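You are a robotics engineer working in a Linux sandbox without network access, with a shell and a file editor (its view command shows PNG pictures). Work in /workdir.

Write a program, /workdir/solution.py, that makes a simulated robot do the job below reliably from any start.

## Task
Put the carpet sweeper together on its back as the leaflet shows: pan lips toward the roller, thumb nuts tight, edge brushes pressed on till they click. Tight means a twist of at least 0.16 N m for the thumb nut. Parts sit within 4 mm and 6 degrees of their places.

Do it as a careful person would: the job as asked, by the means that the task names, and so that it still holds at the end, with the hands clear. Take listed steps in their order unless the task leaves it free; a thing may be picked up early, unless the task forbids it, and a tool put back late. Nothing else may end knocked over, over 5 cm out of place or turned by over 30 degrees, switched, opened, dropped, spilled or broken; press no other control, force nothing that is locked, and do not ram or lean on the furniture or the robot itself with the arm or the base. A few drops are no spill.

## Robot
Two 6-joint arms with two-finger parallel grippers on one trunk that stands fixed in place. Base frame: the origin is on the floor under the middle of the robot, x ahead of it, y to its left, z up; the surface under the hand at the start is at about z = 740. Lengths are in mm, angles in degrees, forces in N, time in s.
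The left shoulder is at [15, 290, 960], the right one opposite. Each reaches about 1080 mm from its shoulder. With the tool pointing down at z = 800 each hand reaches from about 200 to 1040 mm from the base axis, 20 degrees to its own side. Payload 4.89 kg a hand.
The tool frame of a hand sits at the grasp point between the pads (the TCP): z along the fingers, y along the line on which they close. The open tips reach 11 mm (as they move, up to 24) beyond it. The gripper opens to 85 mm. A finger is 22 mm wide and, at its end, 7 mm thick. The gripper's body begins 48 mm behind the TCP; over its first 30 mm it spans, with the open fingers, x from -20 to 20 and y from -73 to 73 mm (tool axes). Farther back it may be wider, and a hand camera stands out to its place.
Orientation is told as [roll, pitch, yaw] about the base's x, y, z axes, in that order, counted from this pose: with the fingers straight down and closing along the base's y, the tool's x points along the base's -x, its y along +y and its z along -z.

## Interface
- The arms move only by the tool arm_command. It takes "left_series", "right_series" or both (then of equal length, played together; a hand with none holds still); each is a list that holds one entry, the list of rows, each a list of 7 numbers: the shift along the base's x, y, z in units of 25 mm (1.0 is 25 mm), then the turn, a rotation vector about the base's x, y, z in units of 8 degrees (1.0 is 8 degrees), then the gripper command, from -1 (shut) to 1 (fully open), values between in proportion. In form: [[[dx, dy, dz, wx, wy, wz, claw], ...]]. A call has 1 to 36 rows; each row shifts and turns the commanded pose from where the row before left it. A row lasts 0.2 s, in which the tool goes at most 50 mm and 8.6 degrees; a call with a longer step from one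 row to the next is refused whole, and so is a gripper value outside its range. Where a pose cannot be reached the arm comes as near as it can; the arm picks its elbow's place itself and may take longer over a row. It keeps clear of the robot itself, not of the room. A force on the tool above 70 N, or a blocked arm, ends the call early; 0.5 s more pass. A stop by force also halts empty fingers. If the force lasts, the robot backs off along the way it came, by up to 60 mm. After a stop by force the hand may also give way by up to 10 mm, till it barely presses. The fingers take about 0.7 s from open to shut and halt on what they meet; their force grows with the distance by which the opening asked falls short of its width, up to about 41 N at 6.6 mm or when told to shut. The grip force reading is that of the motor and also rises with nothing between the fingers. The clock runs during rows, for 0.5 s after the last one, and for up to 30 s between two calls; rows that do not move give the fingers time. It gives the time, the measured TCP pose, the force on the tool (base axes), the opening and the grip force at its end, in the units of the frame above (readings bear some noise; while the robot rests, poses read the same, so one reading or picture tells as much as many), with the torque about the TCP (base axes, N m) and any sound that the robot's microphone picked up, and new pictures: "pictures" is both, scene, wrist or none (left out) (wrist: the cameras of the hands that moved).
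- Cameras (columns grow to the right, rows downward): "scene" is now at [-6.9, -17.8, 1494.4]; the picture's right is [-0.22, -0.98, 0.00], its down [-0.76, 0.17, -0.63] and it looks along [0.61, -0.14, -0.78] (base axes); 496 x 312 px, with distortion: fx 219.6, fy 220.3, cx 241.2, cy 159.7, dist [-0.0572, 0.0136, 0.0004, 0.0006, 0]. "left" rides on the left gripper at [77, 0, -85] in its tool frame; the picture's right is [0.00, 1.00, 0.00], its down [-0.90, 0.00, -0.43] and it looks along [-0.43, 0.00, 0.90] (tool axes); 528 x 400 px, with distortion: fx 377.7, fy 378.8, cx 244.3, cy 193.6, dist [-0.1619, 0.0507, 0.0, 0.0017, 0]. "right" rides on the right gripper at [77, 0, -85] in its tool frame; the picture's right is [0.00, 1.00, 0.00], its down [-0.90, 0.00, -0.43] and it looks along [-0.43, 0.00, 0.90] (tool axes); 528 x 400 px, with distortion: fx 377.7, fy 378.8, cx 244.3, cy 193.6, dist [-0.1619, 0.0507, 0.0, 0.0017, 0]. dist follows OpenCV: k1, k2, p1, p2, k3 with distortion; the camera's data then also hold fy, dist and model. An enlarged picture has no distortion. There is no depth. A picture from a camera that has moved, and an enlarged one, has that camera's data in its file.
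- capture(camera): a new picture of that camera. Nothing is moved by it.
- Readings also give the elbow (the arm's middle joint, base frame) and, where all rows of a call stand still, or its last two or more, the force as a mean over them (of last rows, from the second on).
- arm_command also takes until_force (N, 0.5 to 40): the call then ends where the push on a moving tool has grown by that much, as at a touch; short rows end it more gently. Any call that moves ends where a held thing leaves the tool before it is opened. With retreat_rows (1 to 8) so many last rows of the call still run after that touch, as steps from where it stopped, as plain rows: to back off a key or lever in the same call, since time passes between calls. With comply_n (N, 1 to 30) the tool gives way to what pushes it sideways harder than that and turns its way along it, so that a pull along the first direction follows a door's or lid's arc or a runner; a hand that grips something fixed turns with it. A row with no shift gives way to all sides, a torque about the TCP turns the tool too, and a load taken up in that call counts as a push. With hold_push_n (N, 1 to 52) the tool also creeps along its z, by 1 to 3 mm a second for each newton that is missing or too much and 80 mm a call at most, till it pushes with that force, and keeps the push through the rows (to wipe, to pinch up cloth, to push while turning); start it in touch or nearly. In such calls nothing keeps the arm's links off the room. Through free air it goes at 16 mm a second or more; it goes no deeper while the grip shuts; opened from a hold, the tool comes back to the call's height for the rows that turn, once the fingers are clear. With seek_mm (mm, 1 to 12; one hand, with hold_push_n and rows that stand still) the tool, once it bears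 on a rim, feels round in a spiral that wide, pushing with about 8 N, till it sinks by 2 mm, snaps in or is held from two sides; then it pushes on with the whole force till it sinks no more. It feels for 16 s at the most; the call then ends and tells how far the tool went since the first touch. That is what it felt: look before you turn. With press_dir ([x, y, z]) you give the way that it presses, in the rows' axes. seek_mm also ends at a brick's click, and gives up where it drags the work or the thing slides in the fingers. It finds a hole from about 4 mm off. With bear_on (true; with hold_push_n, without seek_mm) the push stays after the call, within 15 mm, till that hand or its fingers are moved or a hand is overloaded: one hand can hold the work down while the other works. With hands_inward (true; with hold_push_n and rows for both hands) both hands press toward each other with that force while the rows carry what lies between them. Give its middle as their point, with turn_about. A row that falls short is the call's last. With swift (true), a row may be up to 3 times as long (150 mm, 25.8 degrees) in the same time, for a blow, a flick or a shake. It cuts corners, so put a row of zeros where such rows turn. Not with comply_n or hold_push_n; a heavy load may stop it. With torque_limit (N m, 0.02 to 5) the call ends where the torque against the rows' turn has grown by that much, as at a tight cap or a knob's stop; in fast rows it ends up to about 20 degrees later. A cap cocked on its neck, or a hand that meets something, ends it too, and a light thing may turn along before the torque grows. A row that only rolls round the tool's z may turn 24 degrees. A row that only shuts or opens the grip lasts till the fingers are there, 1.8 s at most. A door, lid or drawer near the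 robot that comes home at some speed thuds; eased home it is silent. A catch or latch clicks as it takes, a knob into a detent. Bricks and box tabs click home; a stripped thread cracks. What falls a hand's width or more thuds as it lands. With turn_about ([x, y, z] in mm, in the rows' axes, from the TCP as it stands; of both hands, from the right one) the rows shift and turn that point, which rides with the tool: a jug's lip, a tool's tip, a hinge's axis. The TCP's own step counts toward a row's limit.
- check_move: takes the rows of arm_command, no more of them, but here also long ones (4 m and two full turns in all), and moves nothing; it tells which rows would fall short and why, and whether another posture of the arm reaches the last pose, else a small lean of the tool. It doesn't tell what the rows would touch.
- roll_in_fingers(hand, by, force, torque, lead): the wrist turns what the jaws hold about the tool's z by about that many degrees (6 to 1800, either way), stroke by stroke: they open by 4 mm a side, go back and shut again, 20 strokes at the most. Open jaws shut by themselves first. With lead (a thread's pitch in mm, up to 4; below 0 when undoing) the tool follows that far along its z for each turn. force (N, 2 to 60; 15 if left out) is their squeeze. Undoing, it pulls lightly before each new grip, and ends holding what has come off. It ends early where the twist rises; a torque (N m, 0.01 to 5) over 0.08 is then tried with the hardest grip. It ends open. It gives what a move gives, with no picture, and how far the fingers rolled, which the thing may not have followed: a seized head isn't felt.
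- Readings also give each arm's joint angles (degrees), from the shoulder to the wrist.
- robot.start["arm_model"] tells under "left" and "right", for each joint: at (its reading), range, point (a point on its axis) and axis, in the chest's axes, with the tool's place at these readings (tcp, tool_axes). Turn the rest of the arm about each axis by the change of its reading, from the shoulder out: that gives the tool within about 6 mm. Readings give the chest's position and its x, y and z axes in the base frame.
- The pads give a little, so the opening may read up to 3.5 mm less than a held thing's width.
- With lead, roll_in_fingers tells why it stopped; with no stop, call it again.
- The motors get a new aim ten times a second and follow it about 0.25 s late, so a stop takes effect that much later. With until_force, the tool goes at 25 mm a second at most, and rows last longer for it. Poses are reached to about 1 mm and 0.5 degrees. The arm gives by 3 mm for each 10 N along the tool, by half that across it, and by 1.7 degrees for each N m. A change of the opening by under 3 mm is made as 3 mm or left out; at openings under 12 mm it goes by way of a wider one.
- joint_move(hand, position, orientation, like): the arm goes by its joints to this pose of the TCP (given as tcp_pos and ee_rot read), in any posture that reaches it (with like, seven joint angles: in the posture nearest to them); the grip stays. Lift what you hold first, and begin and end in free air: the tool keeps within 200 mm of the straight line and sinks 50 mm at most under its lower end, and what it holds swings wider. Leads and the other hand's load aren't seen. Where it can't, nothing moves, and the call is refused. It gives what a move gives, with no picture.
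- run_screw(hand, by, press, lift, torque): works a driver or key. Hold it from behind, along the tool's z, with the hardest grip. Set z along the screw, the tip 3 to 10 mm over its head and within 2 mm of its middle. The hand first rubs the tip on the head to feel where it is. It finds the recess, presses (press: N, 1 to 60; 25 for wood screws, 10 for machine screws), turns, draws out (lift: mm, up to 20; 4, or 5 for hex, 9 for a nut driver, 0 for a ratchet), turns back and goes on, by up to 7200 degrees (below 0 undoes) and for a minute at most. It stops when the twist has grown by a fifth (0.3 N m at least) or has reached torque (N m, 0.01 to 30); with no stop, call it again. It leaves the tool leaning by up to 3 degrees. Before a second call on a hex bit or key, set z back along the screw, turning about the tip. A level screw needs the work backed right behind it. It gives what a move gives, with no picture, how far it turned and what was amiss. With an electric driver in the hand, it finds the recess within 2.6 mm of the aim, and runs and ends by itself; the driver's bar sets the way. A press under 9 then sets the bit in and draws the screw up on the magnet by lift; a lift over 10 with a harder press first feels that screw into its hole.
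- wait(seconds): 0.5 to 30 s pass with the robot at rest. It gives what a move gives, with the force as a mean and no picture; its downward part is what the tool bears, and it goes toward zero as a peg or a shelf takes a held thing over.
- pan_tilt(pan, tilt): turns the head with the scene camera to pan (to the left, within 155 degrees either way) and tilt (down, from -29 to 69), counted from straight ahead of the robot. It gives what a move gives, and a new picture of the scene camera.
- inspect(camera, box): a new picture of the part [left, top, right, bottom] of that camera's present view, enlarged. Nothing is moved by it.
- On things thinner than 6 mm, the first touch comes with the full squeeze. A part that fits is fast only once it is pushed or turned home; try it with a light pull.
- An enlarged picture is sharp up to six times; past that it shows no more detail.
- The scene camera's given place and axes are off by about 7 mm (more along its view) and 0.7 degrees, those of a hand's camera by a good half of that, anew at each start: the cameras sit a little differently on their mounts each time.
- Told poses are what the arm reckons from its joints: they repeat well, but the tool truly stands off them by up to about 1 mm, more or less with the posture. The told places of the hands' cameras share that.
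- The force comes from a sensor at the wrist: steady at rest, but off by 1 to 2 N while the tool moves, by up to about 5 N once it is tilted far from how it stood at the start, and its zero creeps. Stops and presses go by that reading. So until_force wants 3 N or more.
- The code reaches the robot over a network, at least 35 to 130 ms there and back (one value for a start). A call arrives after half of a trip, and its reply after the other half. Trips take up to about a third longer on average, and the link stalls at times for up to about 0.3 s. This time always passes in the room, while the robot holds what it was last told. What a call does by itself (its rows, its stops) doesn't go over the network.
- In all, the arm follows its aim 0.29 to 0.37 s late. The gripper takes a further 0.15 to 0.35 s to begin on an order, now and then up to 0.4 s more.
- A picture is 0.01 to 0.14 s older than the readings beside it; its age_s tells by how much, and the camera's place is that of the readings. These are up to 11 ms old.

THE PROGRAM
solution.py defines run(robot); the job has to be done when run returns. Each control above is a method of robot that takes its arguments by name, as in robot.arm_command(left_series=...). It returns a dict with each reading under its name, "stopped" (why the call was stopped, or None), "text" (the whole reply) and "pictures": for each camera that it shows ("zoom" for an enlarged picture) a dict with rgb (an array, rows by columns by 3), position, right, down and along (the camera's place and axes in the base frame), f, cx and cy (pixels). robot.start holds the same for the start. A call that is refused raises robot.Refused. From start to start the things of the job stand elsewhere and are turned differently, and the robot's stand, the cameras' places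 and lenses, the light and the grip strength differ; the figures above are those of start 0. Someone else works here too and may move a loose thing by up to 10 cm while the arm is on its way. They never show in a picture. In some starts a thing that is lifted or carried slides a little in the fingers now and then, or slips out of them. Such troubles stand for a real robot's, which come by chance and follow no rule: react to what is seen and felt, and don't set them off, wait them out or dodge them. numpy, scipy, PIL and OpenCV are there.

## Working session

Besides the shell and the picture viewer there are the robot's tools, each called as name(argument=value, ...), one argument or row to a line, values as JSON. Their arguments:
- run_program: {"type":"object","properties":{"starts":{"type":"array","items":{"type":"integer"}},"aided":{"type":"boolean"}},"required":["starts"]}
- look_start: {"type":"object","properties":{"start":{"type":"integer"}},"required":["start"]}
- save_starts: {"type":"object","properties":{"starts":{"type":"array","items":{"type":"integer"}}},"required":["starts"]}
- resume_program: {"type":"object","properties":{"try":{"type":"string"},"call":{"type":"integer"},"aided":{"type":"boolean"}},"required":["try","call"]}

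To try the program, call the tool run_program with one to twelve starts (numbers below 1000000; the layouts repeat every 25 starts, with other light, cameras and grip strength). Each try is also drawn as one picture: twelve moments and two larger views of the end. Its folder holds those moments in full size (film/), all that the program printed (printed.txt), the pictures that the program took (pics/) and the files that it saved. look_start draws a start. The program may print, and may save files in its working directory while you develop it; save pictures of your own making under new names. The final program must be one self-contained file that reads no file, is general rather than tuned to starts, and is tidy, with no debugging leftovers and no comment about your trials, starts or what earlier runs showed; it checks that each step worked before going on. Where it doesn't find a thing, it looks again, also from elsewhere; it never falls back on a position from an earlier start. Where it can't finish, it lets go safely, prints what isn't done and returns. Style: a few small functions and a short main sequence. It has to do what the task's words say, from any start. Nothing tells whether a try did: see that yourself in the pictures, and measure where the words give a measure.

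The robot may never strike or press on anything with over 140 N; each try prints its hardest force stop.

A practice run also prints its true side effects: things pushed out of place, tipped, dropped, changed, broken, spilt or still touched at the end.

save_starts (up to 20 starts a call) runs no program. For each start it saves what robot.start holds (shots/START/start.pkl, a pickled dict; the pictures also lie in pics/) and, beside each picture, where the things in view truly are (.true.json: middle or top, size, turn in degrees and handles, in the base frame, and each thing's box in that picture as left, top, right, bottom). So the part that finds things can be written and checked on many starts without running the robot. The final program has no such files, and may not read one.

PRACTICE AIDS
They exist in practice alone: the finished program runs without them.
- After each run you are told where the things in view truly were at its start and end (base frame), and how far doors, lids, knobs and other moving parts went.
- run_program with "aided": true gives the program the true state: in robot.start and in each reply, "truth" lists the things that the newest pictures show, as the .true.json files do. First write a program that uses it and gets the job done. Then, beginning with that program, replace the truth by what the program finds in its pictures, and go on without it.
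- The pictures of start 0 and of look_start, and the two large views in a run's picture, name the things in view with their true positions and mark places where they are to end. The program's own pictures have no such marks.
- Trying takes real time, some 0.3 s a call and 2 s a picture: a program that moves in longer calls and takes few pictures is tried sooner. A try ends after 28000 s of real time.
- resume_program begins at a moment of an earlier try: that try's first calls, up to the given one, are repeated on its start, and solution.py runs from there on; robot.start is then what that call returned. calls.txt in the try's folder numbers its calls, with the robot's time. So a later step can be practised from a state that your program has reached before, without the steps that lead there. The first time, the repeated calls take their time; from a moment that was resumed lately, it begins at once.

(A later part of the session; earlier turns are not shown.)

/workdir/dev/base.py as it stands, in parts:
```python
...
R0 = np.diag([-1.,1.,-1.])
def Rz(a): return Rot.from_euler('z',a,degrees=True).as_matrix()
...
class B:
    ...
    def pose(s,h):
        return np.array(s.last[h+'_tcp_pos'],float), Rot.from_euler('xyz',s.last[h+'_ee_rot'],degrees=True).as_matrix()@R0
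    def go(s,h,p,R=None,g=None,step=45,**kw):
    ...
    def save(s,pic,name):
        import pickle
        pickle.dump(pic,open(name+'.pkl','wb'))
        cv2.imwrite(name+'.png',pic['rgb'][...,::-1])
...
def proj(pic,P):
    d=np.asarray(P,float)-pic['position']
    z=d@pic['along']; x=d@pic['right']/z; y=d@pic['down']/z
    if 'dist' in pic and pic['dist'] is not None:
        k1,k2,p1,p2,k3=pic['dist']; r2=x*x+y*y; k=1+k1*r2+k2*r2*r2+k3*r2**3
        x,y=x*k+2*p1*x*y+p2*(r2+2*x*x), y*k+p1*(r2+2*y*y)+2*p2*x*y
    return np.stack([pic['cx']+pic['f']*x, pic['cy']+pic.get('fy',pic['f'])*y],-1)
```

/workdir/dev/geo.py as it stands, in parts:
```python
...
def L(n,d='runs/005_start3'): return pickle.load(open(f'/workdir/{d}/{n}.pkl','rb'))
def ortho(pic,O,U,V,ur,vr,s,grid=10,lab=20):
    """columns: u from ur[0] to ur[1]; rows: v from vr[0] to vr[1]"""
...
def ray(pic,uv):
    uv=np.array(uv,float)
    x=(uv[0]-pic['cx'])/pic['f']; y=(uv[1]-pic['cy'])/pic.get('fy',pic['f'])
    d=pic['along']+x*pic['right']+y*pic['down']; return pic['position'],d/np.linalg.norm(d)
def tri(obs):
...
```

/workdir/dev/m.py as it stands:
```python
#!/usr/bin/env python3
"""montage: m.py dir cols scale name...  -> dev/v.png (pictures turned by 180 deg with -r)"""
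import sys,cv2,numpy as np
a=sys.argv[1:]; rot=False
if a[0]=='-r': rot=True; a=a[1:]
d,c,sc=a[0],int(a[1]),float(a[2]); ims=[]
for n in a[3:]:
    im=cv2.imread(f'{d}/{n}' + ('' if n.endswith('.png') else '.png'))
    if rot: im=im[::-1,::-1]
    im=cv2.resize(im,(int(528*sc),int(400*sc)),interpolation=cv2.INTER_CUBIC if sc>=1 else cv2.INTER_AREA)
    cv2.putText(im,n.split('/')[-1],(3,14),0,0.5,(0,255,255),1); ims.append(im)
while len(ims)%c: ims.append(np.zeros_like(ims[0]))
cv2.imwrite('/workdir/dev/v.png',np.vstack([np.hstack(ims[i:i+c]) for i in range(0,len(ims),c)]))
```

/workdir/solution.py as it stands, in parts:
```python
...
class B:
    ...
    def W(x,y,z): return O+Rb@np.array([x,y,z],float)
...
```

View /workdir/dev/v.png

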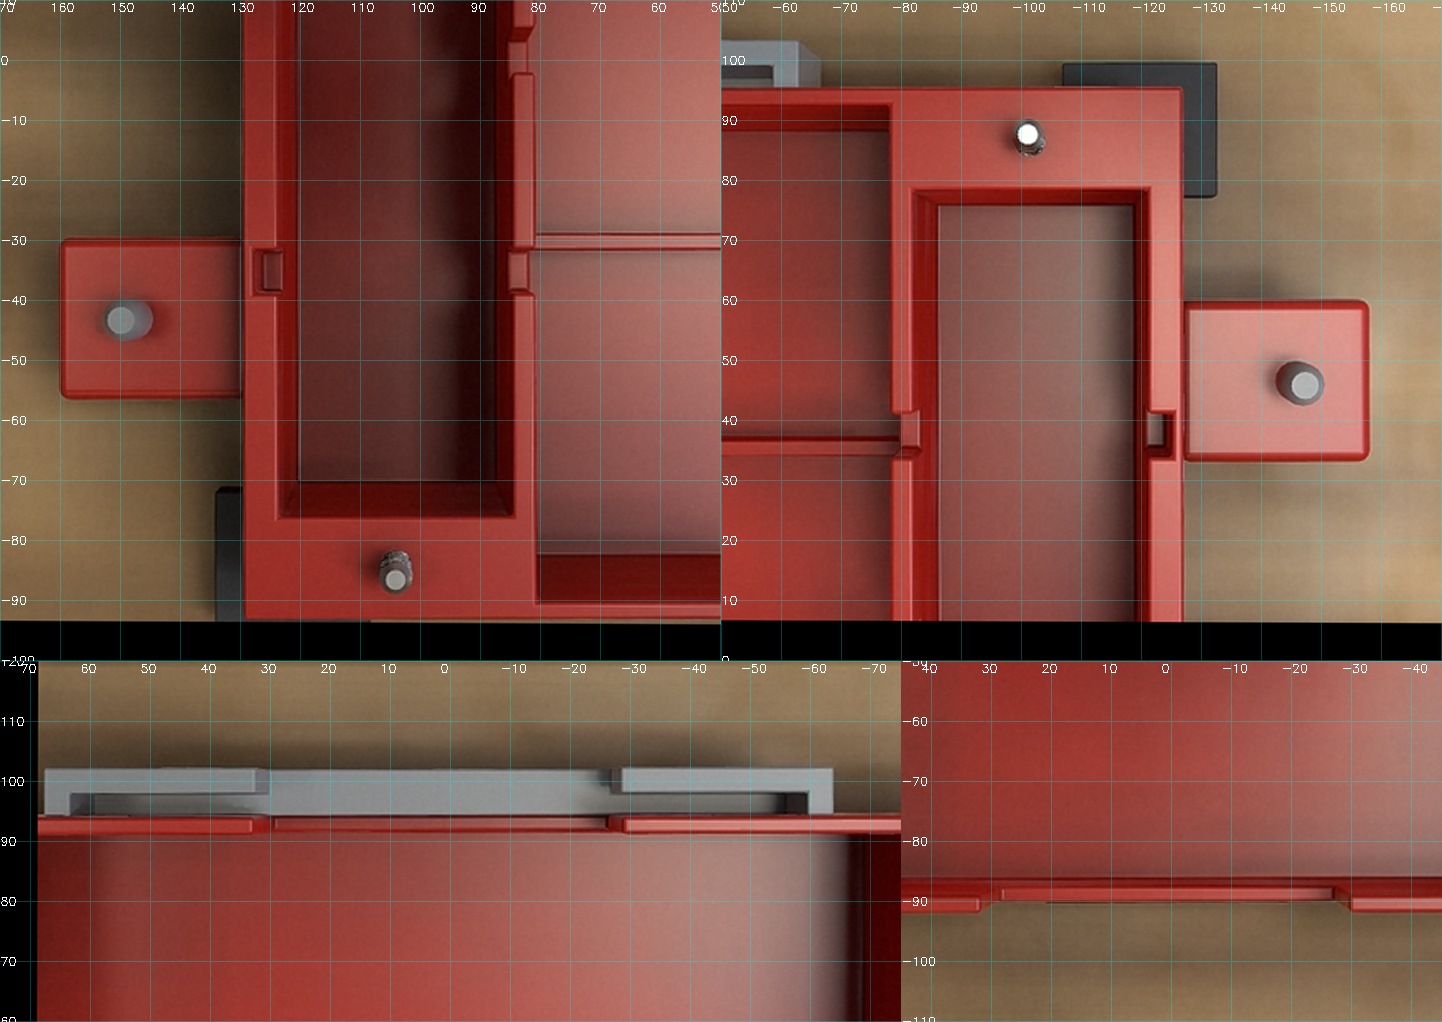

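```bash
cd /workdir; cat > dev/fitdims.py <<'E'
import sys; sys.path.insert(0,'/workdir/dev')
from geo import *
from scipy.optimize import least_squares
from scipy.ndimage import map_coordinates, gaussian_filter
def corrected(pic,c):
    R=np.stack([pic['right'],pic['down'],pic['along']],1)
    R2=R@Rot.from_rotvec(c[3:6],degrees=True).as_matrix()
    q=dict(pic); q['position']=pic['position']+R@c[:3]; q['right'],q['down'],q['along']=R2.T
    return q
names='top0_z1.3 top180_z1.3 obl0_z1.3 q0_z2.5 q1_z2.5 q2_z2.5 q3_z2.5 q4_z2.5 q5_z2.5 sideL_z1.8 sideL2_z1.8 front_z2.5 back_z2.5'.split()
pics=[L(n) for n in names]
for p in pics: p['sm']=gaussian_filter(np.sqrt(p['rgb'].astype(np.float32)),(0.7,0.7,0))
def model(d):
    A,Bb,WX,Y1,Y2,C,D=d
    S=[]
    for sx in (1,-1):
        for sy in (1,-1):
            S+=[((sx*A,sy*35,0),(sx*A,sy*125,0))]
            S+=[((sx*2,sy*Bb,0),(sx*90,sy*Bb,0))]
            S+=[((sx*WX,sy*87,0),(sx*WX,sy*120,0))]
            for Y in (Y1,Y2):
                S+=[((sx*7,sy*Y,0),(sx*30,sy*Y,0)),((sx*44,sy*Y,0),(sx*74,sy*Y,0))]
            S+=[((sx*7,sy*C,0),(sx*30,sy*C,0)),((sx*44,sy*C,0),(sx*88,sy*C,0))]
            S+=[((sx*D,sy*35,0),(sx*D,sy*76,0))]
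    S=np.array(S,float); t=np.linspace(0,1,12)[None,:,None]
    P=S[:,:1]*(1-t)+S[:,1:]*t; T=np.repeat(S[:,1:]-S[:,:1],12,1)
    return P.reshape(-1,3),(T/np.linalg.norm(T,axis=2,keepdims=True)).reshape(-1,3)
def world(x,P): return P@Rz(x[3]).T+x[:3]
def search(pic,P,T,rad):
    a=proj(pic,P); b=proj(pic,P+T); t=b-a; sc=np.linalg.norm(t,axis=1); t/=sc[:,None]; n=np.stack([-t[:,1],t[:,0]],1)
    s=np.arange(-rad,rad+.01,.25)
    g=0
    prof=[]
    for k in range(3):
        v=0
        for o in (-2,-1,0,1,2):
            q=a[:,None]+n[:,None]*s[None,:,None]+o*t[:,None]
            v=v+map_coordinates(pic['sm'][...,k],[q[...,1],q[...,0]],order=1,mode='nearest')/5
        g=g+np.gradient(v,.25,axis=1)**2
    g=np.sqrt(g); i=np.argmax(g*np.exp(-.5*(s/rad)**2),1)
    ok=(i>1)&(i<len(s)-2)&(g.max(1)>.35)&(a[:,0]>6)&(a[:,0]<520)&(a[:,1]>6)&(a[:,1]<392)
    i=np.clip(i,2,len(s)-3); r=np.arange(len(a))
    w=np.stack([g[r,i+k] for k in range(-2,3)],1); w=np.maximum(w-w.min(1,keepdims=True),1e-9)
    off=s[i]+(w@np.arange(-2,3))/w.sum(1)*.25
    return a+n*off[:,None],n,ok
if __name__=='__main__':
    N=len(pics)
    x=np.r_[587.8,164.6,794.5,12.1, np.zeros(6), 93.5,128.5,77.5,83.5,123,79.7,91, np.zeros(6*N)]
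    for rad in (8,6,4,3,2,2):
        P,T=model(x[10:17]); obs=[search(corrected(p,x[4:10]+x[17+6*i:23+6*i]),world(x,P),T@Rz(x[3]).T,rad) for i,p in enumerate(pics)]
        def res(x):
            P,_=model(x[10:17]); W=world(x,P); out=[]
            for i,(p,(q,n,ok)) in enumerate(zip(pics,obs)):
                out.append(((proj(corrected(p,x[4:10]+x[17+6*i:23+6*i]),W[ok])-q[ok])*n[ok]).sum(1))
            e=np.concatenate(out); e=np.sign(e)*np.sqrt(2*.25*np.log1p(e*e/.25/2))
            return np.r_[e,x[4:7]/3,x[7:10]/.3,(x[17:].reshape(-1,6)/np.array([.25,.25,.25,.04,.04,.04])).ravel(),(x[10:17]-[93.5,128.5,77.5,83.5,123,79.7,91])*(10 if rad>5 else .1)]
        r=least_squares(res,x,max_nfev=12); x=r.x
        print(rad,np.round(x[:17],2),np.median(np.abs(r.fun)))
    print(np.round(x[17:].reshape(-1,6),2))
    np.save('/workdir/dev/fit3.npy',x)
E
time python3 dev/fitdims.py
```

```text
8 [ 5.8861e+02  1.6293e+02  7.9348e+02  1.2250e+01 -3.2000e+00  0.0000e+00
  3.3700e+00  6.0000e-02  6.0000e-02 -5.0000e-02  9.3440e+01  1.2835e+02
  7.6850e+01  8.3670e+01  1.2294e+02  8.0430e+01  9.1030e+01] 0.43763765397474397
6 [ 5.8906e+02  1.6300e+02  7.9312e+02  1.2360e+01 -3.4800e+00 -2.5000e-01
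  4.6500e+00  2.0000e-02  8.0000e-02 -1.4000e-01  9.3490e+01  1.2832e+02
  7.6860e+01  8.3750e+01  1.2279e+02  8.0400e+01  9.0920e+01] 0.32706661003784293
4 [ 5.8917e+02  1.6307e+02  7.9307e+02  1.2370e+01 -3.2900e+00  1.4000e-01
  6.4000e+00  1.0000e-01  5.0000e-02 -1.5000e-01  9.2980e+01  1.2775e+02
  7.6310e+01  8.3670e+01  1.2235e+02  8.0280e+01  9.0380e+01] 0.23725995941846578
3 [ 5.8919e+02  1.6306e+02  7.9307e+02  1.2370e+01 -3.2400e+00  1.7000e-01
  6.4600e+00  1.0000e-01  4.0000e-02 -1.4000e-01  9.2980e+01  1.2773e+02
  7.6290e+01  8.3690e+01  1.2235e+02  8.0270e+01  9.0360e+01] 0.19746534233555968
2 [ 5.8914e+02  1.6307e+02  7.9304e+02  1.2370e+01 -3.2500e+00  1.2000e-01
  6.3600e+00  1.0000e-01  4.0000e-02 -1.5000e-01  9.3010e+01  1.2775e+02
  7.6300e+01  8.3660e+01  1.2236e+02  8.0270e+01  9.0390e+01] 0.20633445583134388
2 [ 5.8915e+02  1.6307e+02  7.9304e+02  1.2370e+01 -3.2500e+00  1.3000e-01
  6.3700e+00  1.0000e-01  4.0000e-02 -1.5000e-01  9.3010e+01  1.2775e+02
  7.6300e+01  8.3660e+01  1.2236e+02  8.0270e+01  9.0380e+01] 0.1955767928952954
[[ 0.14 -0.   -0.39  0.    0.03  0.01]
 [-0.01  0.14 -0.17 -0.03 -0.01 -0.02]
 [ 0.18  0.09 -0.08 -0.03  0.03  0.02]
 [-0.05  0.08 -0.02 -0.01 -0.   -0.02]
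 [-0.07 -0.08 -0.11  0.01 -0.01  0.01]
 [ 0.13 -0.05 -0.11  0.01  0.02  0.01]
 [-0.01 -0.11  0.07  0.01  0.   -0.01]
 [ 0.    0.26  0.   -0.03  0.   -0.02]
 [ 0.    0.03 -0.   -0.    0.   -0.01]
 [-0.06 -0.04  0.42  0.02 -0.02 -0.01]
 [-0.12 -0.23  0.33  0.04 -0.01  0.  ]
 [-0.15 -0.07  0.1   0.01 -0.02  0.02]
 [ 0.   -0.    0.    0.   -0.    0.02]]
real	0m11.561s
user	0m18.360s
sys	0m0.303s
```

```bash
cd /workdir; cat > dev/cal3.py <<'E'
from fitdims import *
X=np.load('/workdir/dev/fit3.npy')
def C(n):
    c=X[4:10].copy()
    if n in names: i=names.index(n); c=c+X[17+6*i:23+6*i]
    return corrected(L(n),c)
Rb=Rz(X[3]); O=X[:3]; ex,ey,ez=Rb.T
def W(x,y,z): return O+Rb@np.array([x,y,z],float)
def S(P): return (np.asarray(P)-O)@Rb
E
python3 - <<'E'
import sys; sys.path.insert(0,'/workdir/dev')
from cal3 import *
a=ortho(C('sideL_z1.8'),W(0,83.7,0),ex,ez,(100,-100),(20,-25),7,grid=5,lab=10)
b=ortho(C('sideL_z1.8'),W(0,102.5,0),ex,ez,(100,60),(20,-25),7,grid=5,lab=10)
c=ortho(C('sideL_z1.8'),W(0,146,0),ex,ez,(70,-70),(15,-30),7,grid=5,lab=10)
d=ortho(C('back_z2.5'),W(90.4,0,0),ey,ez,(70,-70),(10,-50),7,grid=5,lab=10)
e=ortho(C('front_z2.5'),W(-84.5,0,0),ey,ez,(120,85),(20,-10),7*2,grid=5,lab=10)
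f=ortho(C('sideL_z1.8'),W(0,-80.3,0),ex,ez,(100,-100),(5,-50),7,grid=5,lab=10)
def pad(im,w): return np.pad(im,((0,4),(0,w-im.shape[1]),(0,0)))
cv2.imwrite('dev/v.png',np.vstack([pad(a,1480),pad(np.hstack([b,c]),1480),pad(np.hstack([d,e]),1480),pad(f,1480)]))
E
```

```text
(no output)
```

View /workdir/dev/v.png

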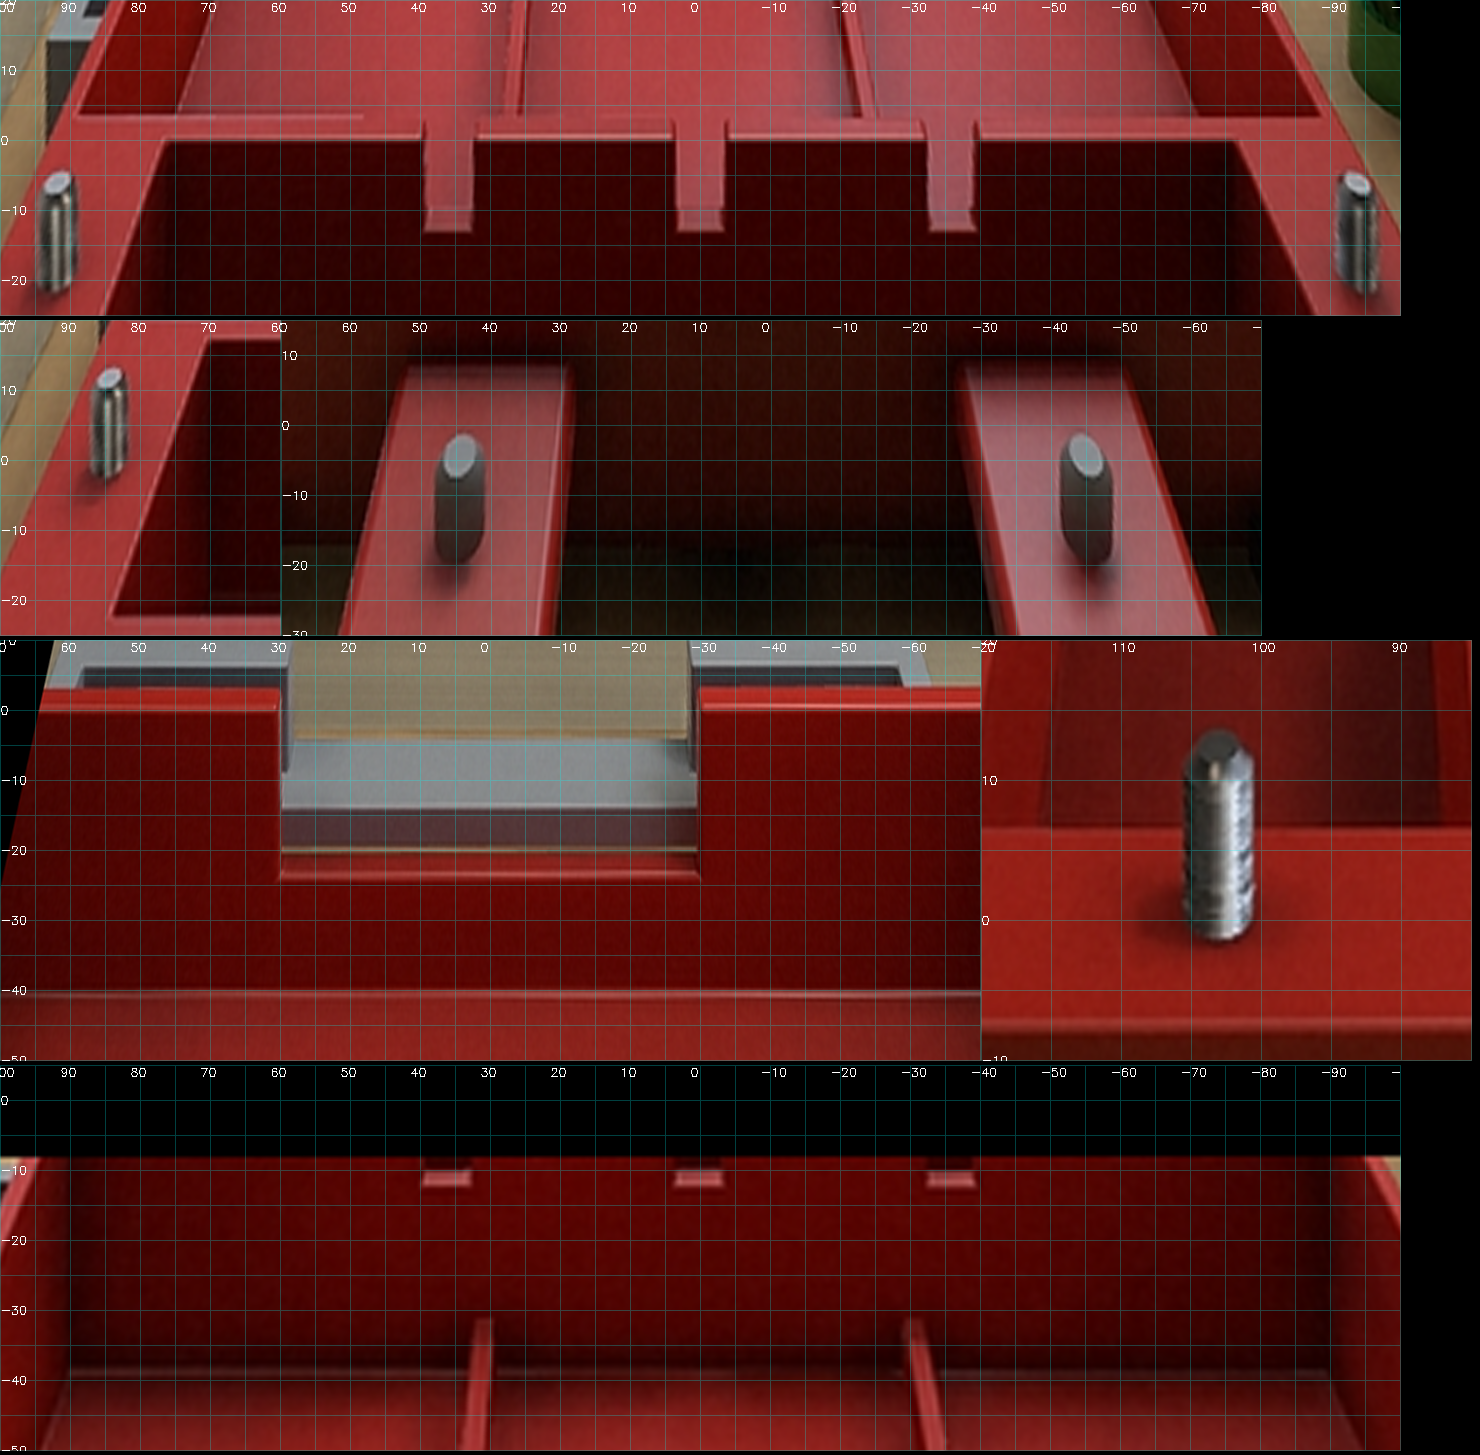

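```bash
cd /workdir; python3 - <<'E'
import sys; sys.path.insert(0,'/workdir/dev')
from cal3 import *
r1=[];r2=[];r3=[]
for n,sx,sy in (('q0_z2.5',-1,1),('q1_z2.5',1,1),('q2_z2.5',1,-1),('q3_z2.5',-1,-1)):
    r1.append(ortho(C(n),W(0,0,12.3),ey,ex,(sy*103+7,sy*103-7),(sx*84.5+7,sx*84.5-7),16,grid=1,lab=2))
    r2.append(ortho(C(n),W(0,0,-4),ey,ex,(sy*146+7,sy*146-7),(sx*45+7,sx*45-7),16,grid=1,lab=2))
    r3.append(ortho(C(n),W(0,0,0),ey,ex,(sy*125+7,sy*125-7),(sx*36+7,sx*36-7),16,grid=1,lab=2))
w=ortho(C('q4_z2.5'),W(0,0,0),ey,ex,(68,40),(104,90),16,grid=1,lab=2)
w2=ortho(C('q1_z2.5'),W(0,0,0),ey,ex,(68,40),(104,90),16,grid=1,lab=2)
w3=ortho(C('back_z2.5'),W(0,0,0),ey,ex,(68,40),(104,90),16,grid=1,lab=2)
A=np.vstack([np.hstack(r) for r in (r1,r2,r3)]); Bm=np.vstack([w,w2,w3])
cv2.imwrite('dev/v.png',np.hstack([A,Bm]))
E
```

```text
(no output)
```

View /workdir/dev/v.png

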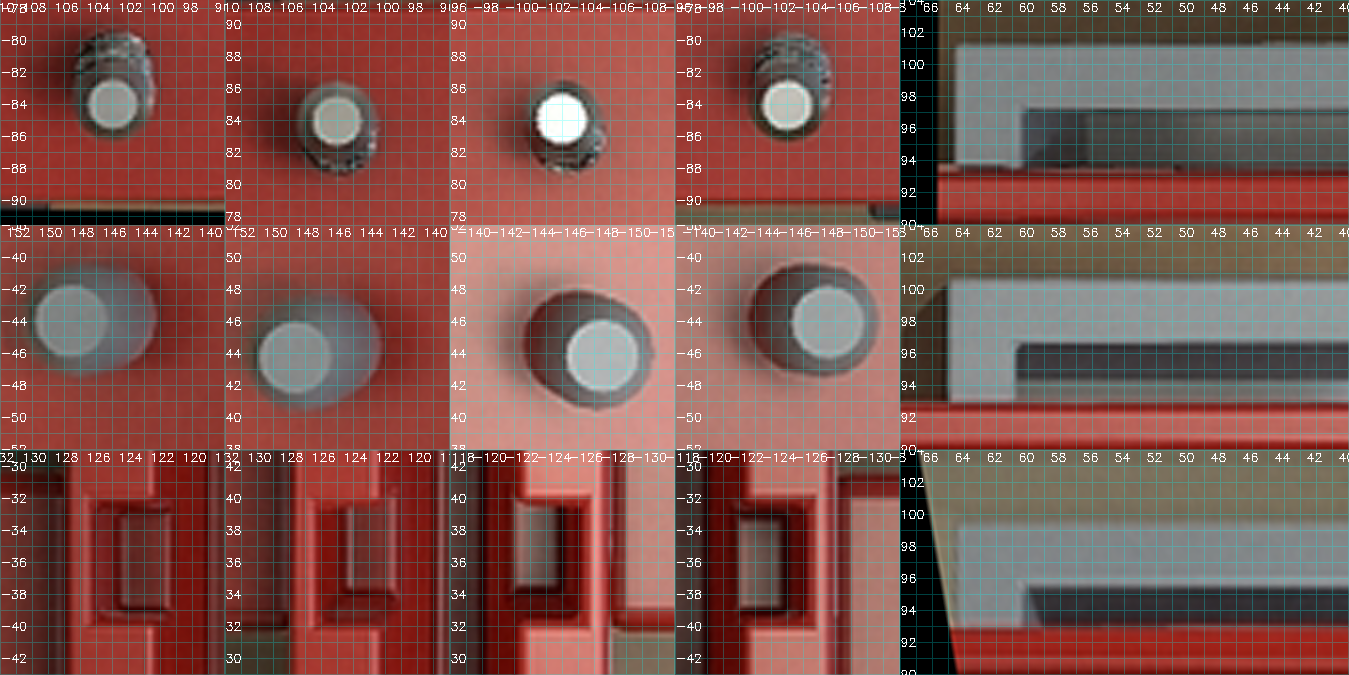

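```bash
cd /workdir
cat dev/base.py > solution.py; cat >> solution.py <<'E'
import time
def run(robot):
    b=B(robot)
    h='left'
    def cmd(rows,**kw):
        b.last=robot.arm_command(**{h+'_series':[[[float(x) for x in r] for r in rows]]},**kw); r=b.last
        print('  ',np.round(rows[0],3),len(rows),'->',r[h+'_tcp_pos'],r[h+'_ee_rot'],r[h+'_wrist_force'],r[h+'_grip_width'],r[h+'_gripper_force'],r['stopped'],r['t'])
        return r
    t0=time.time()
    b.go(h,[420,200,900],Rz(12)@R0)
    for i in range(3): cmd([[0,0,0,0,0,0,1]])
    for i in range(5): cmd([[.3/25,0,0,0,0,0,1]])
    for i in range(5): cmd([[0,-.3/25,0,0,0,0,1]])
    for i in range(3): cmd([[0,0,0,0,0,.3/8,1]])
    for i in range(3): cmd([[0,0,-1/25,0,0,0,1]])
    for i in range(2): cmd([[0,0,1/25,0,0,0,1]])
    r=robot.wait(seconds=1); print(r['text'])
    print(time.time()-t0)
    print(robot.check_move(left_series=[[[0,0,0,0,0,-20,1],[0,0,0,0,0,-10,1],[40,0,0,0,0,0,1]]]))
    for w in (85,60,45,30,20,10,0):
        g=w/85*2-1; b.g[h]=g
        r=cmd([[0,0,0,0,0,0,g]],pictures='wrist'); b.save(r['pictures'][h],f'fing{w}')
        if w in (85,30,0):
            r=robot.inspect(camera=h,box=[244-110,240,244+110,400]); b.save(r['pictures']['zoom'],f'fingz{w}')
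    for w in (85,56,23,0):
        g=w/85*2-1; b.g[h]=g
        b.go(h,[400,200,785],Rz(12)@R0)
        r=cmd([[0,0,-3/25,0,0,0,g]]*12,until_force=4); print(r['text'][:300])
        r=robot.wait(seconds=.5); print(r[h+'_tcp_pos'],r[h+'_wrist_force'])
        if w==0:
            for i in range(4): cmd([[0,0,-1/25,0,0,0,g]])
            for i in range(3): cmd([[1/25,0,0,0,0,0,g]])
            for i in range(3): cmd([[0,0,0,0,0,0,g]])
        b.go(h,[400,200,785],Rz(12)@R0)
    print(time.time()-t0)
E
```

```text
(no output)
```

run_program(
  starts=[3],
  aided=true,
)

```text
start 3: the program ran to its end; ended at 64 s after 60 calls; force stops 0; side effects: none; picture: runs/006_start3/film.png
truly, at the start (base frame, mm): dust pan middle [728.0, -113.0, 769.0], turned -78.0 degrees; dust pan middle [638.0, -132.0, 769.0], turned -78.0 degrees; brush roller middle [548.0, -147.0, 780.0], turned -78.0 degrees; sweeper wheel middle [583.0, 531.0, 780.0], turned -78.0 degrees; sweeper wheel middle [604.0, 434.0, 780.0], turned -78.0 degrees; sweeper wheel middle [500.0, 513.0, 780.0], turned -78.0 degrees; sweeper wheel middle [521.0, 415.0, 780.0], turned -78.0 degrees; axle cover middle [422.0, 445.0, 760.0], turned 12.0 degrees; axle cover middle [344.0, 427.0, 760.0], turned 12.0 degrees; wiper strip middle [471.0, -169.0, 767.0], turned -78.0 degrees; thumb nut middle [435.0, 277.0, 755.0], turned -134.0 degrees; thumb nut middle [564.0, 369.0, 755.0], turned -128.0 degrees; thumb nut middle [516.0, 357.0, 755.0], turned 114.0 degrees; thumb nut middle [312.0, 295.0, 751.0], turned -81.0 degrees; edge brush middle [423.0, -48.0, 763.0], turned -16.0 degrees; edge brush middle [453.0, 158.0, 763.0], turned 101.0 degrees
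truly, at the end (base frame, mm): dust pan middle [728.0, -113.0, 769.0], turned -78.0 degrees; dust pan middle [638.0, -132.0, 769.0], turned -78.0 degrees; brush roller middle [548.0, -147.0, 780.0], turned -78.0 degrees; sweeper wheel middle [583.0, 531.0, 780.0], turned -78.0 degrees; sweeper wheel middle [605.0, 434.0, 780.0], turned -78.0 degrees; sweeper wheel middle [522.0, 415.0, 780.0], turned -78.0 degrees; axle cover middle [422.0, 445.0, 760.0], turned 12.0 degrees; axle cover middle [344.0, 427.0, 760.0], turned 12.0 degrees; wiper strip middle [471.0, -169.0, 767.0], turned -78.0 degrees; thumb nut middle [435.0, 277.0, 755.0], turned -134.0 degrees; thumb nut middle [564.0, 369.0, 755.0], turned -128.0 degrees; thumb nut middle [516.0, 357.0, 755.0], turned 114.0 degrees; thumb nut middle [312.0, 295.0, 751.0], turned -81.0 degrees; edge brush middle [424.0, -48.0, 763.0], turned -16.0 degrees; edge brush middle [453.0, 158.0, 763.0], turned 101.0 degrees; edge brush middle [475.0, 48.0, 763.0], turned -14.0 degrees
was asked; the commanded pose now lies on the row's line, as far along as the tool got 47.7
t: 47.7
left_tcp_pos: [399.7, 199.2, 773.0]
left_ee_rot: [-0.2, 0.0, 12.2]
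left_wrist_force: [-0.1, 0.6, 0.2]
left_wrist_torque: [-0.08, -0.02, 0.01]
left_grip_width: 23.1
left_gripper_force: 0.1
left_joint angles: [13.6, 15.6, 0.0, 139.1, 154.7, 89.9, 25.8]
left_elbow: [169.0, 385.9, 1368.9]
right_
[399.7, 199.1, 773.0] [-0.1, 0.5, 0.1]
go left [400 200 785] err [-0.6  0.4  0.1] 0.28 None t 49.7
go left [400 200 785] err [ 0.7 -0.2  0.1] 0.42 None t 51.2
   [ 0.    0.   -0.12  0.    0.    0.   -1.  ] 12 -> [401.0, 199.6, 773.2] [0.3, 0.0, 11.7] [-0.5, -0.8, 0.1] 0.0 36.4 stopped in row 7 (left hand): the force on the tool changed by as much as was asked; the commanded pose now lies on the row's line, as far along as the tool got 53.1
t: 53.1
left_tcp_pos: [401.0, 199.6, 773.2]
left_ee_rot: [0.3, 0.0, 11.7]
left_wrist_force: [-0.5, -0.8, 0.1]
left_wrist_torque: [0.12, -0.07, 0.01]
left_grip_width: 0.0
left_gripper_force: 36.4
left_joint angles: [13.7, 15.7, 0.0, 138.7, 154.3, 90.3, 25.4]
left_elbow: [170.0, 386.0, 1369.0]
right_t
[401.0, 199.6, 773.2] [-0.4, -0.9, 0.1]
   [ 0.    0.   -0.04  0.    0.    0.   -1.  ] 1 -> [401.0, 199.6, 773.2] [0.3, 0.0, 11.7] [-1.2, -0.7, 3.1] 0.0 36.4 None 55.1
   [ 0.    0.   -0.04  0.    0.    0.   -1.  ] 1 -> [401.0, 199.6, 773.2] [0.3, 0.0, 11.7] [-1.8, -0.4, 6.0] 0.0 36.2 None 56.0
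   [ 0.    0.   -0.04  0.    0.    0.   -1.  ] 1 -> [401.0, 199.6, 773.2] [0.3, 0.0, 11.7] [-2.5, 0.2, 8.9] 0.0 36.5 None 57.0
   [ 0.    0.   -0.04  0.    0.    0.   -1.  ] 1 -> [401.0, 199.6, 773.2] [0.3, 0.0, 11.7] [-3.0, 0.7, 11.9] 0.0 36.4 None 57.9
   [ 0.04  0.    0.    0.    0.    0.   -1.  ] 1 -> [401.1, 199.6, 773.2] [0.3, 0.0, 11.7] [-5.8, -0.4, 12.3] 0.0 36.7 None 58.8
   [ 0.04  0.    0.    0.    0.    0.   -1.  ] 1 -> [401.1, 199.6, 773.2] [0.3, 0.1, 11.7] [-8.4, -1.1, 13.1] 0.0 39.8 None 59.7
   [ 0.04  0.    0.    0.    0.    0.   -1.  ] 1 -> [401.1, 199.6, 773.2] [0.3, 0.1, 11.7] [-8.5, -1.2, 13.0] 0.0 40.2 None 60.6
   [ 0.  0.  0.  0.  0.  0. -1.] 1 -> [401.1, 199.6, 773.2] [0.3, 0.1, 11.7] [-8.5, -1.2, 12.9] 0.0 40.1 None 61.5
   [ 0.  0.  0.  0.  0.  0. -1.] 1 -> [401.1, 199.6, 773.2] [0.3, 0.1, 11.7] [-8.5, -1.0, 13.1] 0.0 39.8 None 62.4
   [ 0.  0.  0.  0.  0.  0. -1.] 1 -> [401.2, 199.6, 773.2] [0.3, 0.1, 11.7] [-8.3, -1.2, 13.0] 0.0 40.0 None 63.3
go left [400 200 785] err [ 1.9  0.  -4.9] 0.37 None t 64.2
101.47498202323914
```

```bash
cd /workdir; grep -v -E "^(left_|right_|chest|head|t:)" runs/006_start3/printed.txt | cut -c1-330 | head -50; dev/m.py runs/006_start3 4 0.8 fing85 fing45 fing20 fing0 fingz85 fingz30 fingz0
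```

```text
go left [420 200 900] err [-1.3 -0.4 -0.2] 0.3 None t 2.6
   [0 0 0 0 0 0 1] 1 -> [419.1, 200.0, 899.9] [0.0, 0.1, 11.9] [-0.6, 0.1, 0.0] 85.3 0.1 None 3.5
   [0 0 0 0 0 0 1] 1 -> [419.1, 200.0, 899.9] [0.0, 0.1, 11.9] [-0.4, 0.0, -0.1] 85.3 0.1 None 4.5
   [0 0 0 0 0 0 1] 1 -> [419.1, 200.0, 899.9] [0.0, 0.1, 11.8] [-0.5, -0.1, -0.1] 85.3 0.1 None 5.3
   [0.012 0.    0.    0.    0.    0.    1.   ] 1 -> [420.3, 199.1, 899.8] [0.1, 0.1, 11.9] [-0.3, 0.0, -0.4] 85.3 0.2 None 6.2
   [0.012 0.    0.    0.    0.    0.    1.   ] 1 -> [420.3, 199.1, 899.8] [0.0, 0.1, 11.9] [-0.1, -0.1, -0.1] 85.3 0.1 None 7.2
   [0.012 0.    0.    0.    0.    0.    1.   ] 1 -> [420.3, 199.0, 899.8] [0.0, 0.1, 11.9] [-0.3, -0.3, -0.3] 85.3 0.0 None 8.1
   [0.012 0.    0.    0.    0.    0.    1.   ] 1 -> [420.3, 199.0, 899.8] [0.0, 0.1, 11.9] [0.0, -0.1, -0.2] 85.3 0.0 None 8.9
   [0.012 0.    0.    0.    0.    0.    1.   ] 1 -> [421.3, 199.3, 899.7] [0.0, 0.1, 11.9] [0.1, -0.2, 0.0] 85.3 0.1 None 9.8
   [ 0.    -0.012  0.     0.     0.     0.     1.   ] 1 -> [421.2, 199.3, 899.7] [0.0, 0.1, 11.9] [-0.1, -0.2, 0.2] 85.3 0.0 None 10.7
   [ 0.    -0.012  0.     0.     0.     0.     1.   ] 1 -> [421.2, 199.3, 899.7] [0.0, 0.1, 11.9] [0.0, -0.2, 0.1] 85.3 0.1 None 11.6
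   [ 0.    -0.012  0.     0.     0.     0.     1.   ] 1 -> [421.6, 198.5, 899.9] [0.1, 0.1, 11.9] [-0.3, -1.0, -0.6] 85.3 0.1 None 12.5
   [ 0.    -0.012  0.     0.     0.     0.     1.   ] 1 -> [421.6, 198.5, 899.9] [0.0, 0.1, 11.9] [-0.5, -1.1, -0.6] 85.3 0.0 None 13.4
   [ 0.    -0.012  0.     0.     0.     0.     1.   ] 1 -> [421.6, 198.5, 899.9] [0.0, 0.1, 11.9] [-0.4, -1.0, -0.4] 85.3 0.0 None 14.3
   [0.    0.    0.    0.    0.    0.038 1.   ] 1 -> [421.5, 198.5, 899.9] [0.0, 0.1, 12.4] [-0.5, -0.8, -0.5] 85.3 0.1 None 15.2
   [0.    0.    0.    0.    0.    0.038 1.   ] 1 -> [421.5, 198.5, 899.9] [0.0, 0.1, 12.4] [-0.6, -0.9, -0.4] 85.3 0.1 None 16.1
   [0.    0.    0.    0.    0.    0.038 1.   ] 1 -> [421.5, 198.5, 899.9] [0.0, 0.1, 12.9] [-0.3, -0.9, -0.3] 85.3 0.1 None 17.0
   [ 0.    0.   -0.04  0.    0.    0.    1.  ] 1 -> [421.5, 198.5, 899.9] [0.0, 0.1, 12.9] [-0.3, -0.8, -0.3] 85.3 0.2 None 17.9
   [ 0.    0.   -0.04  0.    0.    0.    1.  ] 1 -> [421.4, 198.4, 898.7] [0.0, 0.1, 12.9] [-0.2, -1.2, 0.0] 85.3 0.1 None 18.8
   [ 0.    0.   -0.04  0.    0.    0.    1.  ] 1 -> [421.4, 198.4, 897.7] [0.0, 0.1, 12.9] [-0.1, -0.8, -0.3] 85.3 0.1 None 19.7
   [0.   0.   0.04 0.   0.   0.   1.  ] 1 -> [421.4, 198.4, 897.8] [0.0, 0.1, 12.9] [-0.1, -0.7, -0.2] 85.3 0.0 None 20.6
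   [0.   0.   0.04 0.   0.   0.   1.  ] 1 -> [421.5, 198.4, 898.7] [0.0, 0.1, 12.8] [0.0, -0.7, 0.2] 85.3 0.0 None 21.6
16.447187900543213
{'stopped': None, 'text': 'left hand would fall short: row 2, 3 (row 2: joint 6 at its end (1 is at the shoulder); short by 1.0 mm and 38.0 degrees; no clear posture reaches the last pose from here)', 'left hand would fall short': 'row 2, 3 (row 2: joint 6 at its end (1 is at the shoulder); short by 1.0 mm and 38.0 degrees; no c
   [0. 0. 0. 0. 0. 0. 1.] 1 -> [421.6, 198.4, 898.7] [0.0, 0.1, 12.9] [0.2, -0.7, 0.0] 85.3 0.1 None 24.2
   [0.    0.    0.    0.    0.    0.    0.412] 1 -> [421.6, 198.4, 898.7] [0.0, 0.1, 12.9] [0.1, -0.7, 0.1] 60.5 0.0 None 25.6
   [0.    0.    0.    0.    0.    0.    0.059] 1 -> [421.6, 198.4, 898.7] [0.0, 0.1, 12.9] [0.1, -0.7, 0.1] 45.1 0.1 None 26.9
   [ 0.     0.     0.     0.     0.     0.    -0.294] 1 -> [421.6, 198.4, 898.7] [0.0, 0.1, 12.9] [0.2, -0.9, 0.1] 30.4 0.2 None 28.3
   [ 0.     0.     0.     0.     0.     0.    -0.529] 1 -> [421.6, 198.4, 898.7] [0.0, 0.1, 12.9] [0.3, -0.9, 0.3] 20.4 0.0 None 29.7
   [ 0.     0.     0.     0.     0.     0.    -0.765] 1 -> [421.6, 198.4, 898.7] [0.0, 0.1, 12.9] [0.2, -0.9, 0.1] 10.5 0.0 None 31.1
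   [ 0.  0.  0.  0.  0.  0. -1.] 1 -> [421.6, 198.4, 898.7] [0.0, 0.1, 12.9] [0.1, -0.8, 0.1] 0.0 36.2 None 32.4
go left [400 200 785] err [-0.8 -0.4  0.5] 0.25 None t 33.8
   [ 0.    0.   -0.12  0.    0.    0.    1.  ] 12 -> [399.3, 199.8, 759.8] [-0.1, 0.1, 12.2] [-0.6, -0.8, 0.6] 85.3 0.1 stopped in row 11 (left hand): the force on the tool changed by as much as was asked; the commanded pose now lies on the row's line, as far along as the tool got 36.6
[399.3, 199.8, 759.9] [-0.6, -0.7, 1.0]
go left [400 200 785] err [ 0.1  0.  -0.1] 0.37 None t 38.7
go left [400 200 785] err [ 0.1  0.1 -0.1] 0.28 None t 40.2
   [ 0.     0.    -0.12   0.     0.     0.     0.318] 12 -> [400.3, 200.1, 768.9] [-0.2, 0.0, 12.2] [0.0, -0.2, 1.0] 56.5 0.0 stopped in row 8 (left hand): the force on the tool changed by as much as was asked; the commanded pose now lies on the row's line, as far along as the tool got 42.4
[400.2, 200.0, 768.9] [0.1, -0.2, 0.7]
go left [400 200 785] err [ 0.1  0.2 -0.5] 0.42 None t 44.3
go left [400 200 785] err [ 0.2  0.1 -0.1] 0.28 None t 45.8
   [ 0.     0.    -0.12   0.     0.     0.    -0.459] 12 -> [399.7, 199.2, 773.0] [-0.2, 0.0, 12.2] [-0.1, 0.6, 0.2] 23.1 0.1 stopped in row 6 (left hand): the force on the tool changed by as much as was asked; the commanded pose now lies on the row's line, as far along as the tool got 47.7
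[399.7, 199.1, 773.0] [-0.1, 0.5, 0.1]
go left [400 200 785] err [-0.6  0.4  0.1] 0.28 None t 49.7
go left [400 200 785] err [ 0.7 -0.2  0.1] 0.42 None t 51.2
   [ 0.    0.   -0.12  0.    0.    0.   -1.  ] 12 -> [401.0, 199.6, 773.2] [0.3, 0.0, 11.7] [-0.5, -0.8, 0.1] 0.0 36.4 stopped in row 7 (left hand): the force on the tool changed by as much as was asked; the commanded pose now lies on the row's line, as far along as the tool got 53.1
[401.0, 199.6, 773.2] [-0.4, -0.9, 0.1]
   [ 0.    0.   -0.04  0.    0.    0.   -1.  ] 1 -> [401.0, 199.6, 773.2] [0.3, 0.0, 11.7] [-1.2, -0.7, 3.1] 0.0 36.4 None 55.1
   [ 0.    0.   -0.04  0.    0.    0.   -1.  ] 1 -> [401.0, 199.6, 773.2] [0.3, 0.0, 11.7] [-1.8, -0.4, 6.0] 0.0 36.2 None 56.0
   [ 0.    0.   -0.04  0.    0.    0.   -1.  ] 1 -> [401.0, 199.6, 773.2] [0.3, 0.0, 11.7] [-2.5, 0.2, 8.9] 0.0 36.5 None 57.0
   [ 0.    0.   -0.04  0.    0.    0.   -1.  ] 1 -> [401.0, 199.6, 773.2] [0.3, 0.0, 11.7] [-3.0, 0.7, 11.9] 0.0 36.4 None 57.9
```

View /workdir/dev/v.png

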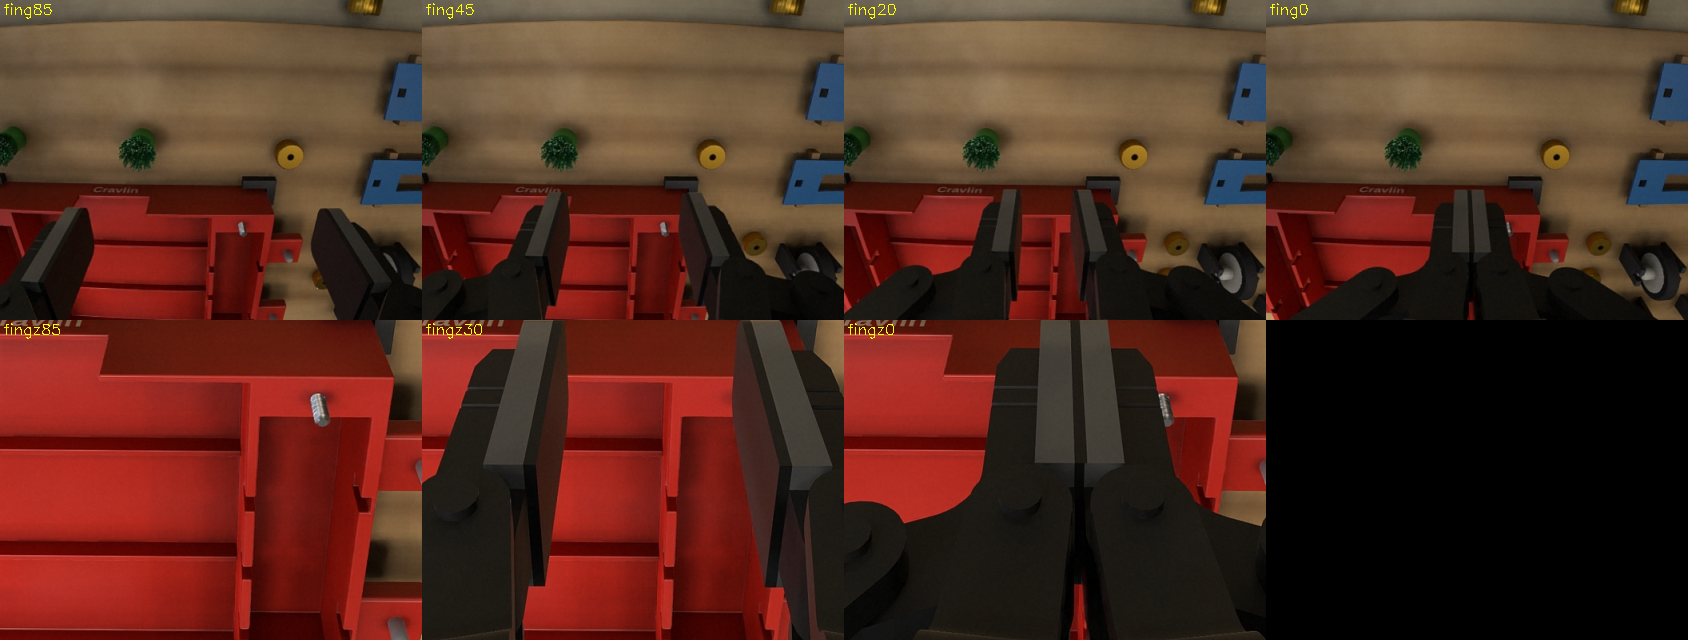

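```bash
cd /workdir; cat dev/base.py > solution.py; cat >> solution.py <<'E'
import time,pickle
def run(robot):
    b=B(robot)
    h='left'
    p,R=b.pose(h); st={'p':p,'R':R}; log=[]
    def cmd(d,w=(0,0,0),n=1,tag=''):
        d=np.array(d,float); w=np.array(w,float)
        r=b.last=robot.arm_command(**{h+'_series':[[[*map(float,d/n/25),*map(float,w/n/8),1.]]*n]})
        st['p']=st['p']+d; st['R']=Rot.from_rotvec(w,degrees=True).as_matrix()@st['R']
        q,Q=b.pose(h)
        log.append((tag,d,w,q-st['p'],Rot.from_matrix(Q@st['R'].T).as_rotvec(degrees=True),q,r[h+'_joint angles'],r['t']))
    cmd(np.array([520,250,900])-p,(0,0,40),10,'go')
    rg=np.random.default_rng(0)
    for i in range(14): cmd([.25,0,0],tag='x')
    for i in range(10): cmd([-.25,0,0],tag='-x')
    for i in range(10): cmd([0,0,-.3],tag='z')
    for i in range(8): cmd([0,0,0],[0,.15,0],tag='pitch')
    for i in range(12): cmd(rg.normal(size=3)*8,n=2,tag='rand')
    for i in range(6):
        cmd([0,0,-15],n=3,tag='dn'); cmd([0,0,15],n=3,tag='up')
    pickle.dump(log,open('log.pkl','wb'))
E
```

```text
(no output)
```

run_program(
  starts=[3],
  aided=true,
)

```text
start 3: the program ran to its end; ended at 70 s after 67 calls; force stops 0; side effects: none; picture: runs/007_start3/film.png
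truly, at the start (base frame, mm): dust pan middle [728.0, -113.0, 769.0], turned -78.0 degrees; dust pan middle [638.0, -132.0, 769.0], turned -78.0 degrees; brush roller middle [548.0, -147.0, 780.0], turned -78.0 degrees; sweeper wheel middle [583.0, 531.0, 780.0], turned -78.0 degrees; sweeper wheel middle [604.0, 434.0, 780.0], turned -78.0 degrees; sweeper wheel middle [500.0, 513.0, 780.0], turned -78.0 degrees; sweeper wheel middle [521.0, 415.0, 780.0], turned -78.0 degrees; axle cover middle [422.0, 445.0, 760.0], turned 12.0 degrees; axle cover middle [344.0, 427.0, 760.0], turned 12.0 degrees; wiper strip middle [471.0, -169.0, 767.0], turned -78.0 degrees; thumb nut middle [435.0, 277.0, 755.0], turned -134.0 degrees; thumb nut middle [564.0, 369.0, 755.0], turned -128.0 degrees; thumb nut middle [516.0, 357.0, 755.0], turned 114.0 degrees; thumb nut middle [312.0, 295.0, 751.0], turned -81.0 degrees; edge brush middle [423.0, -48.0, 763.0], turned -16.0 degrees; edge brush middle [453.0, 158.0, 763.0], turned 101.0 degrees
truly, at the end (base frame, mm): dust pan middle [728.0, -113.0, 769.0], turned -78.0 degrees; dust pan middle [638.0, -132.0, 769.0], turned -78.0 degrees; brush roller middle [548.0, -147.0, 780.0], turned -78.0 degrees; sweeper wheel middle [583.0, 531.0, 780.0], turned -78.0 degrees; sweeper wheel middle [604.0, 434.0, 780.0], turned -78.0 degrees; sweeper wheel middle [500.0, 513.0, 780.0], turned -78.0 degrees; sweeper wheel middle [521.0, 415.0, 780.0], turned -78.0 degrees; axle cover middle [422.0, 445.0, 760.0], turned 12.0 degrees; axle cover middle [344.0, 427.0, 760.0], turned 12.0 degrees; wiper strip middle [471.0, -169.0, 767.0], turned -78.0 degrees; thumb nut middle [435.0, 277.0, 755.0], turned -134.0 degrees; thumb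 nut middle [564.0, 369.0, 755.0], turned -128.0 degrees; thumb nut middle [516.0, 357.0, 755.0], turned 114.0 degrees; thumb nut middle [312.0, 295.0, 751.0], turned -81.0 degrees; edge brush middle [423.0, -48.0, 763.0], turned -16.0 degrees; edge brush middle [453.0, 158.0, 763.0], turned 101.0 degrees
```

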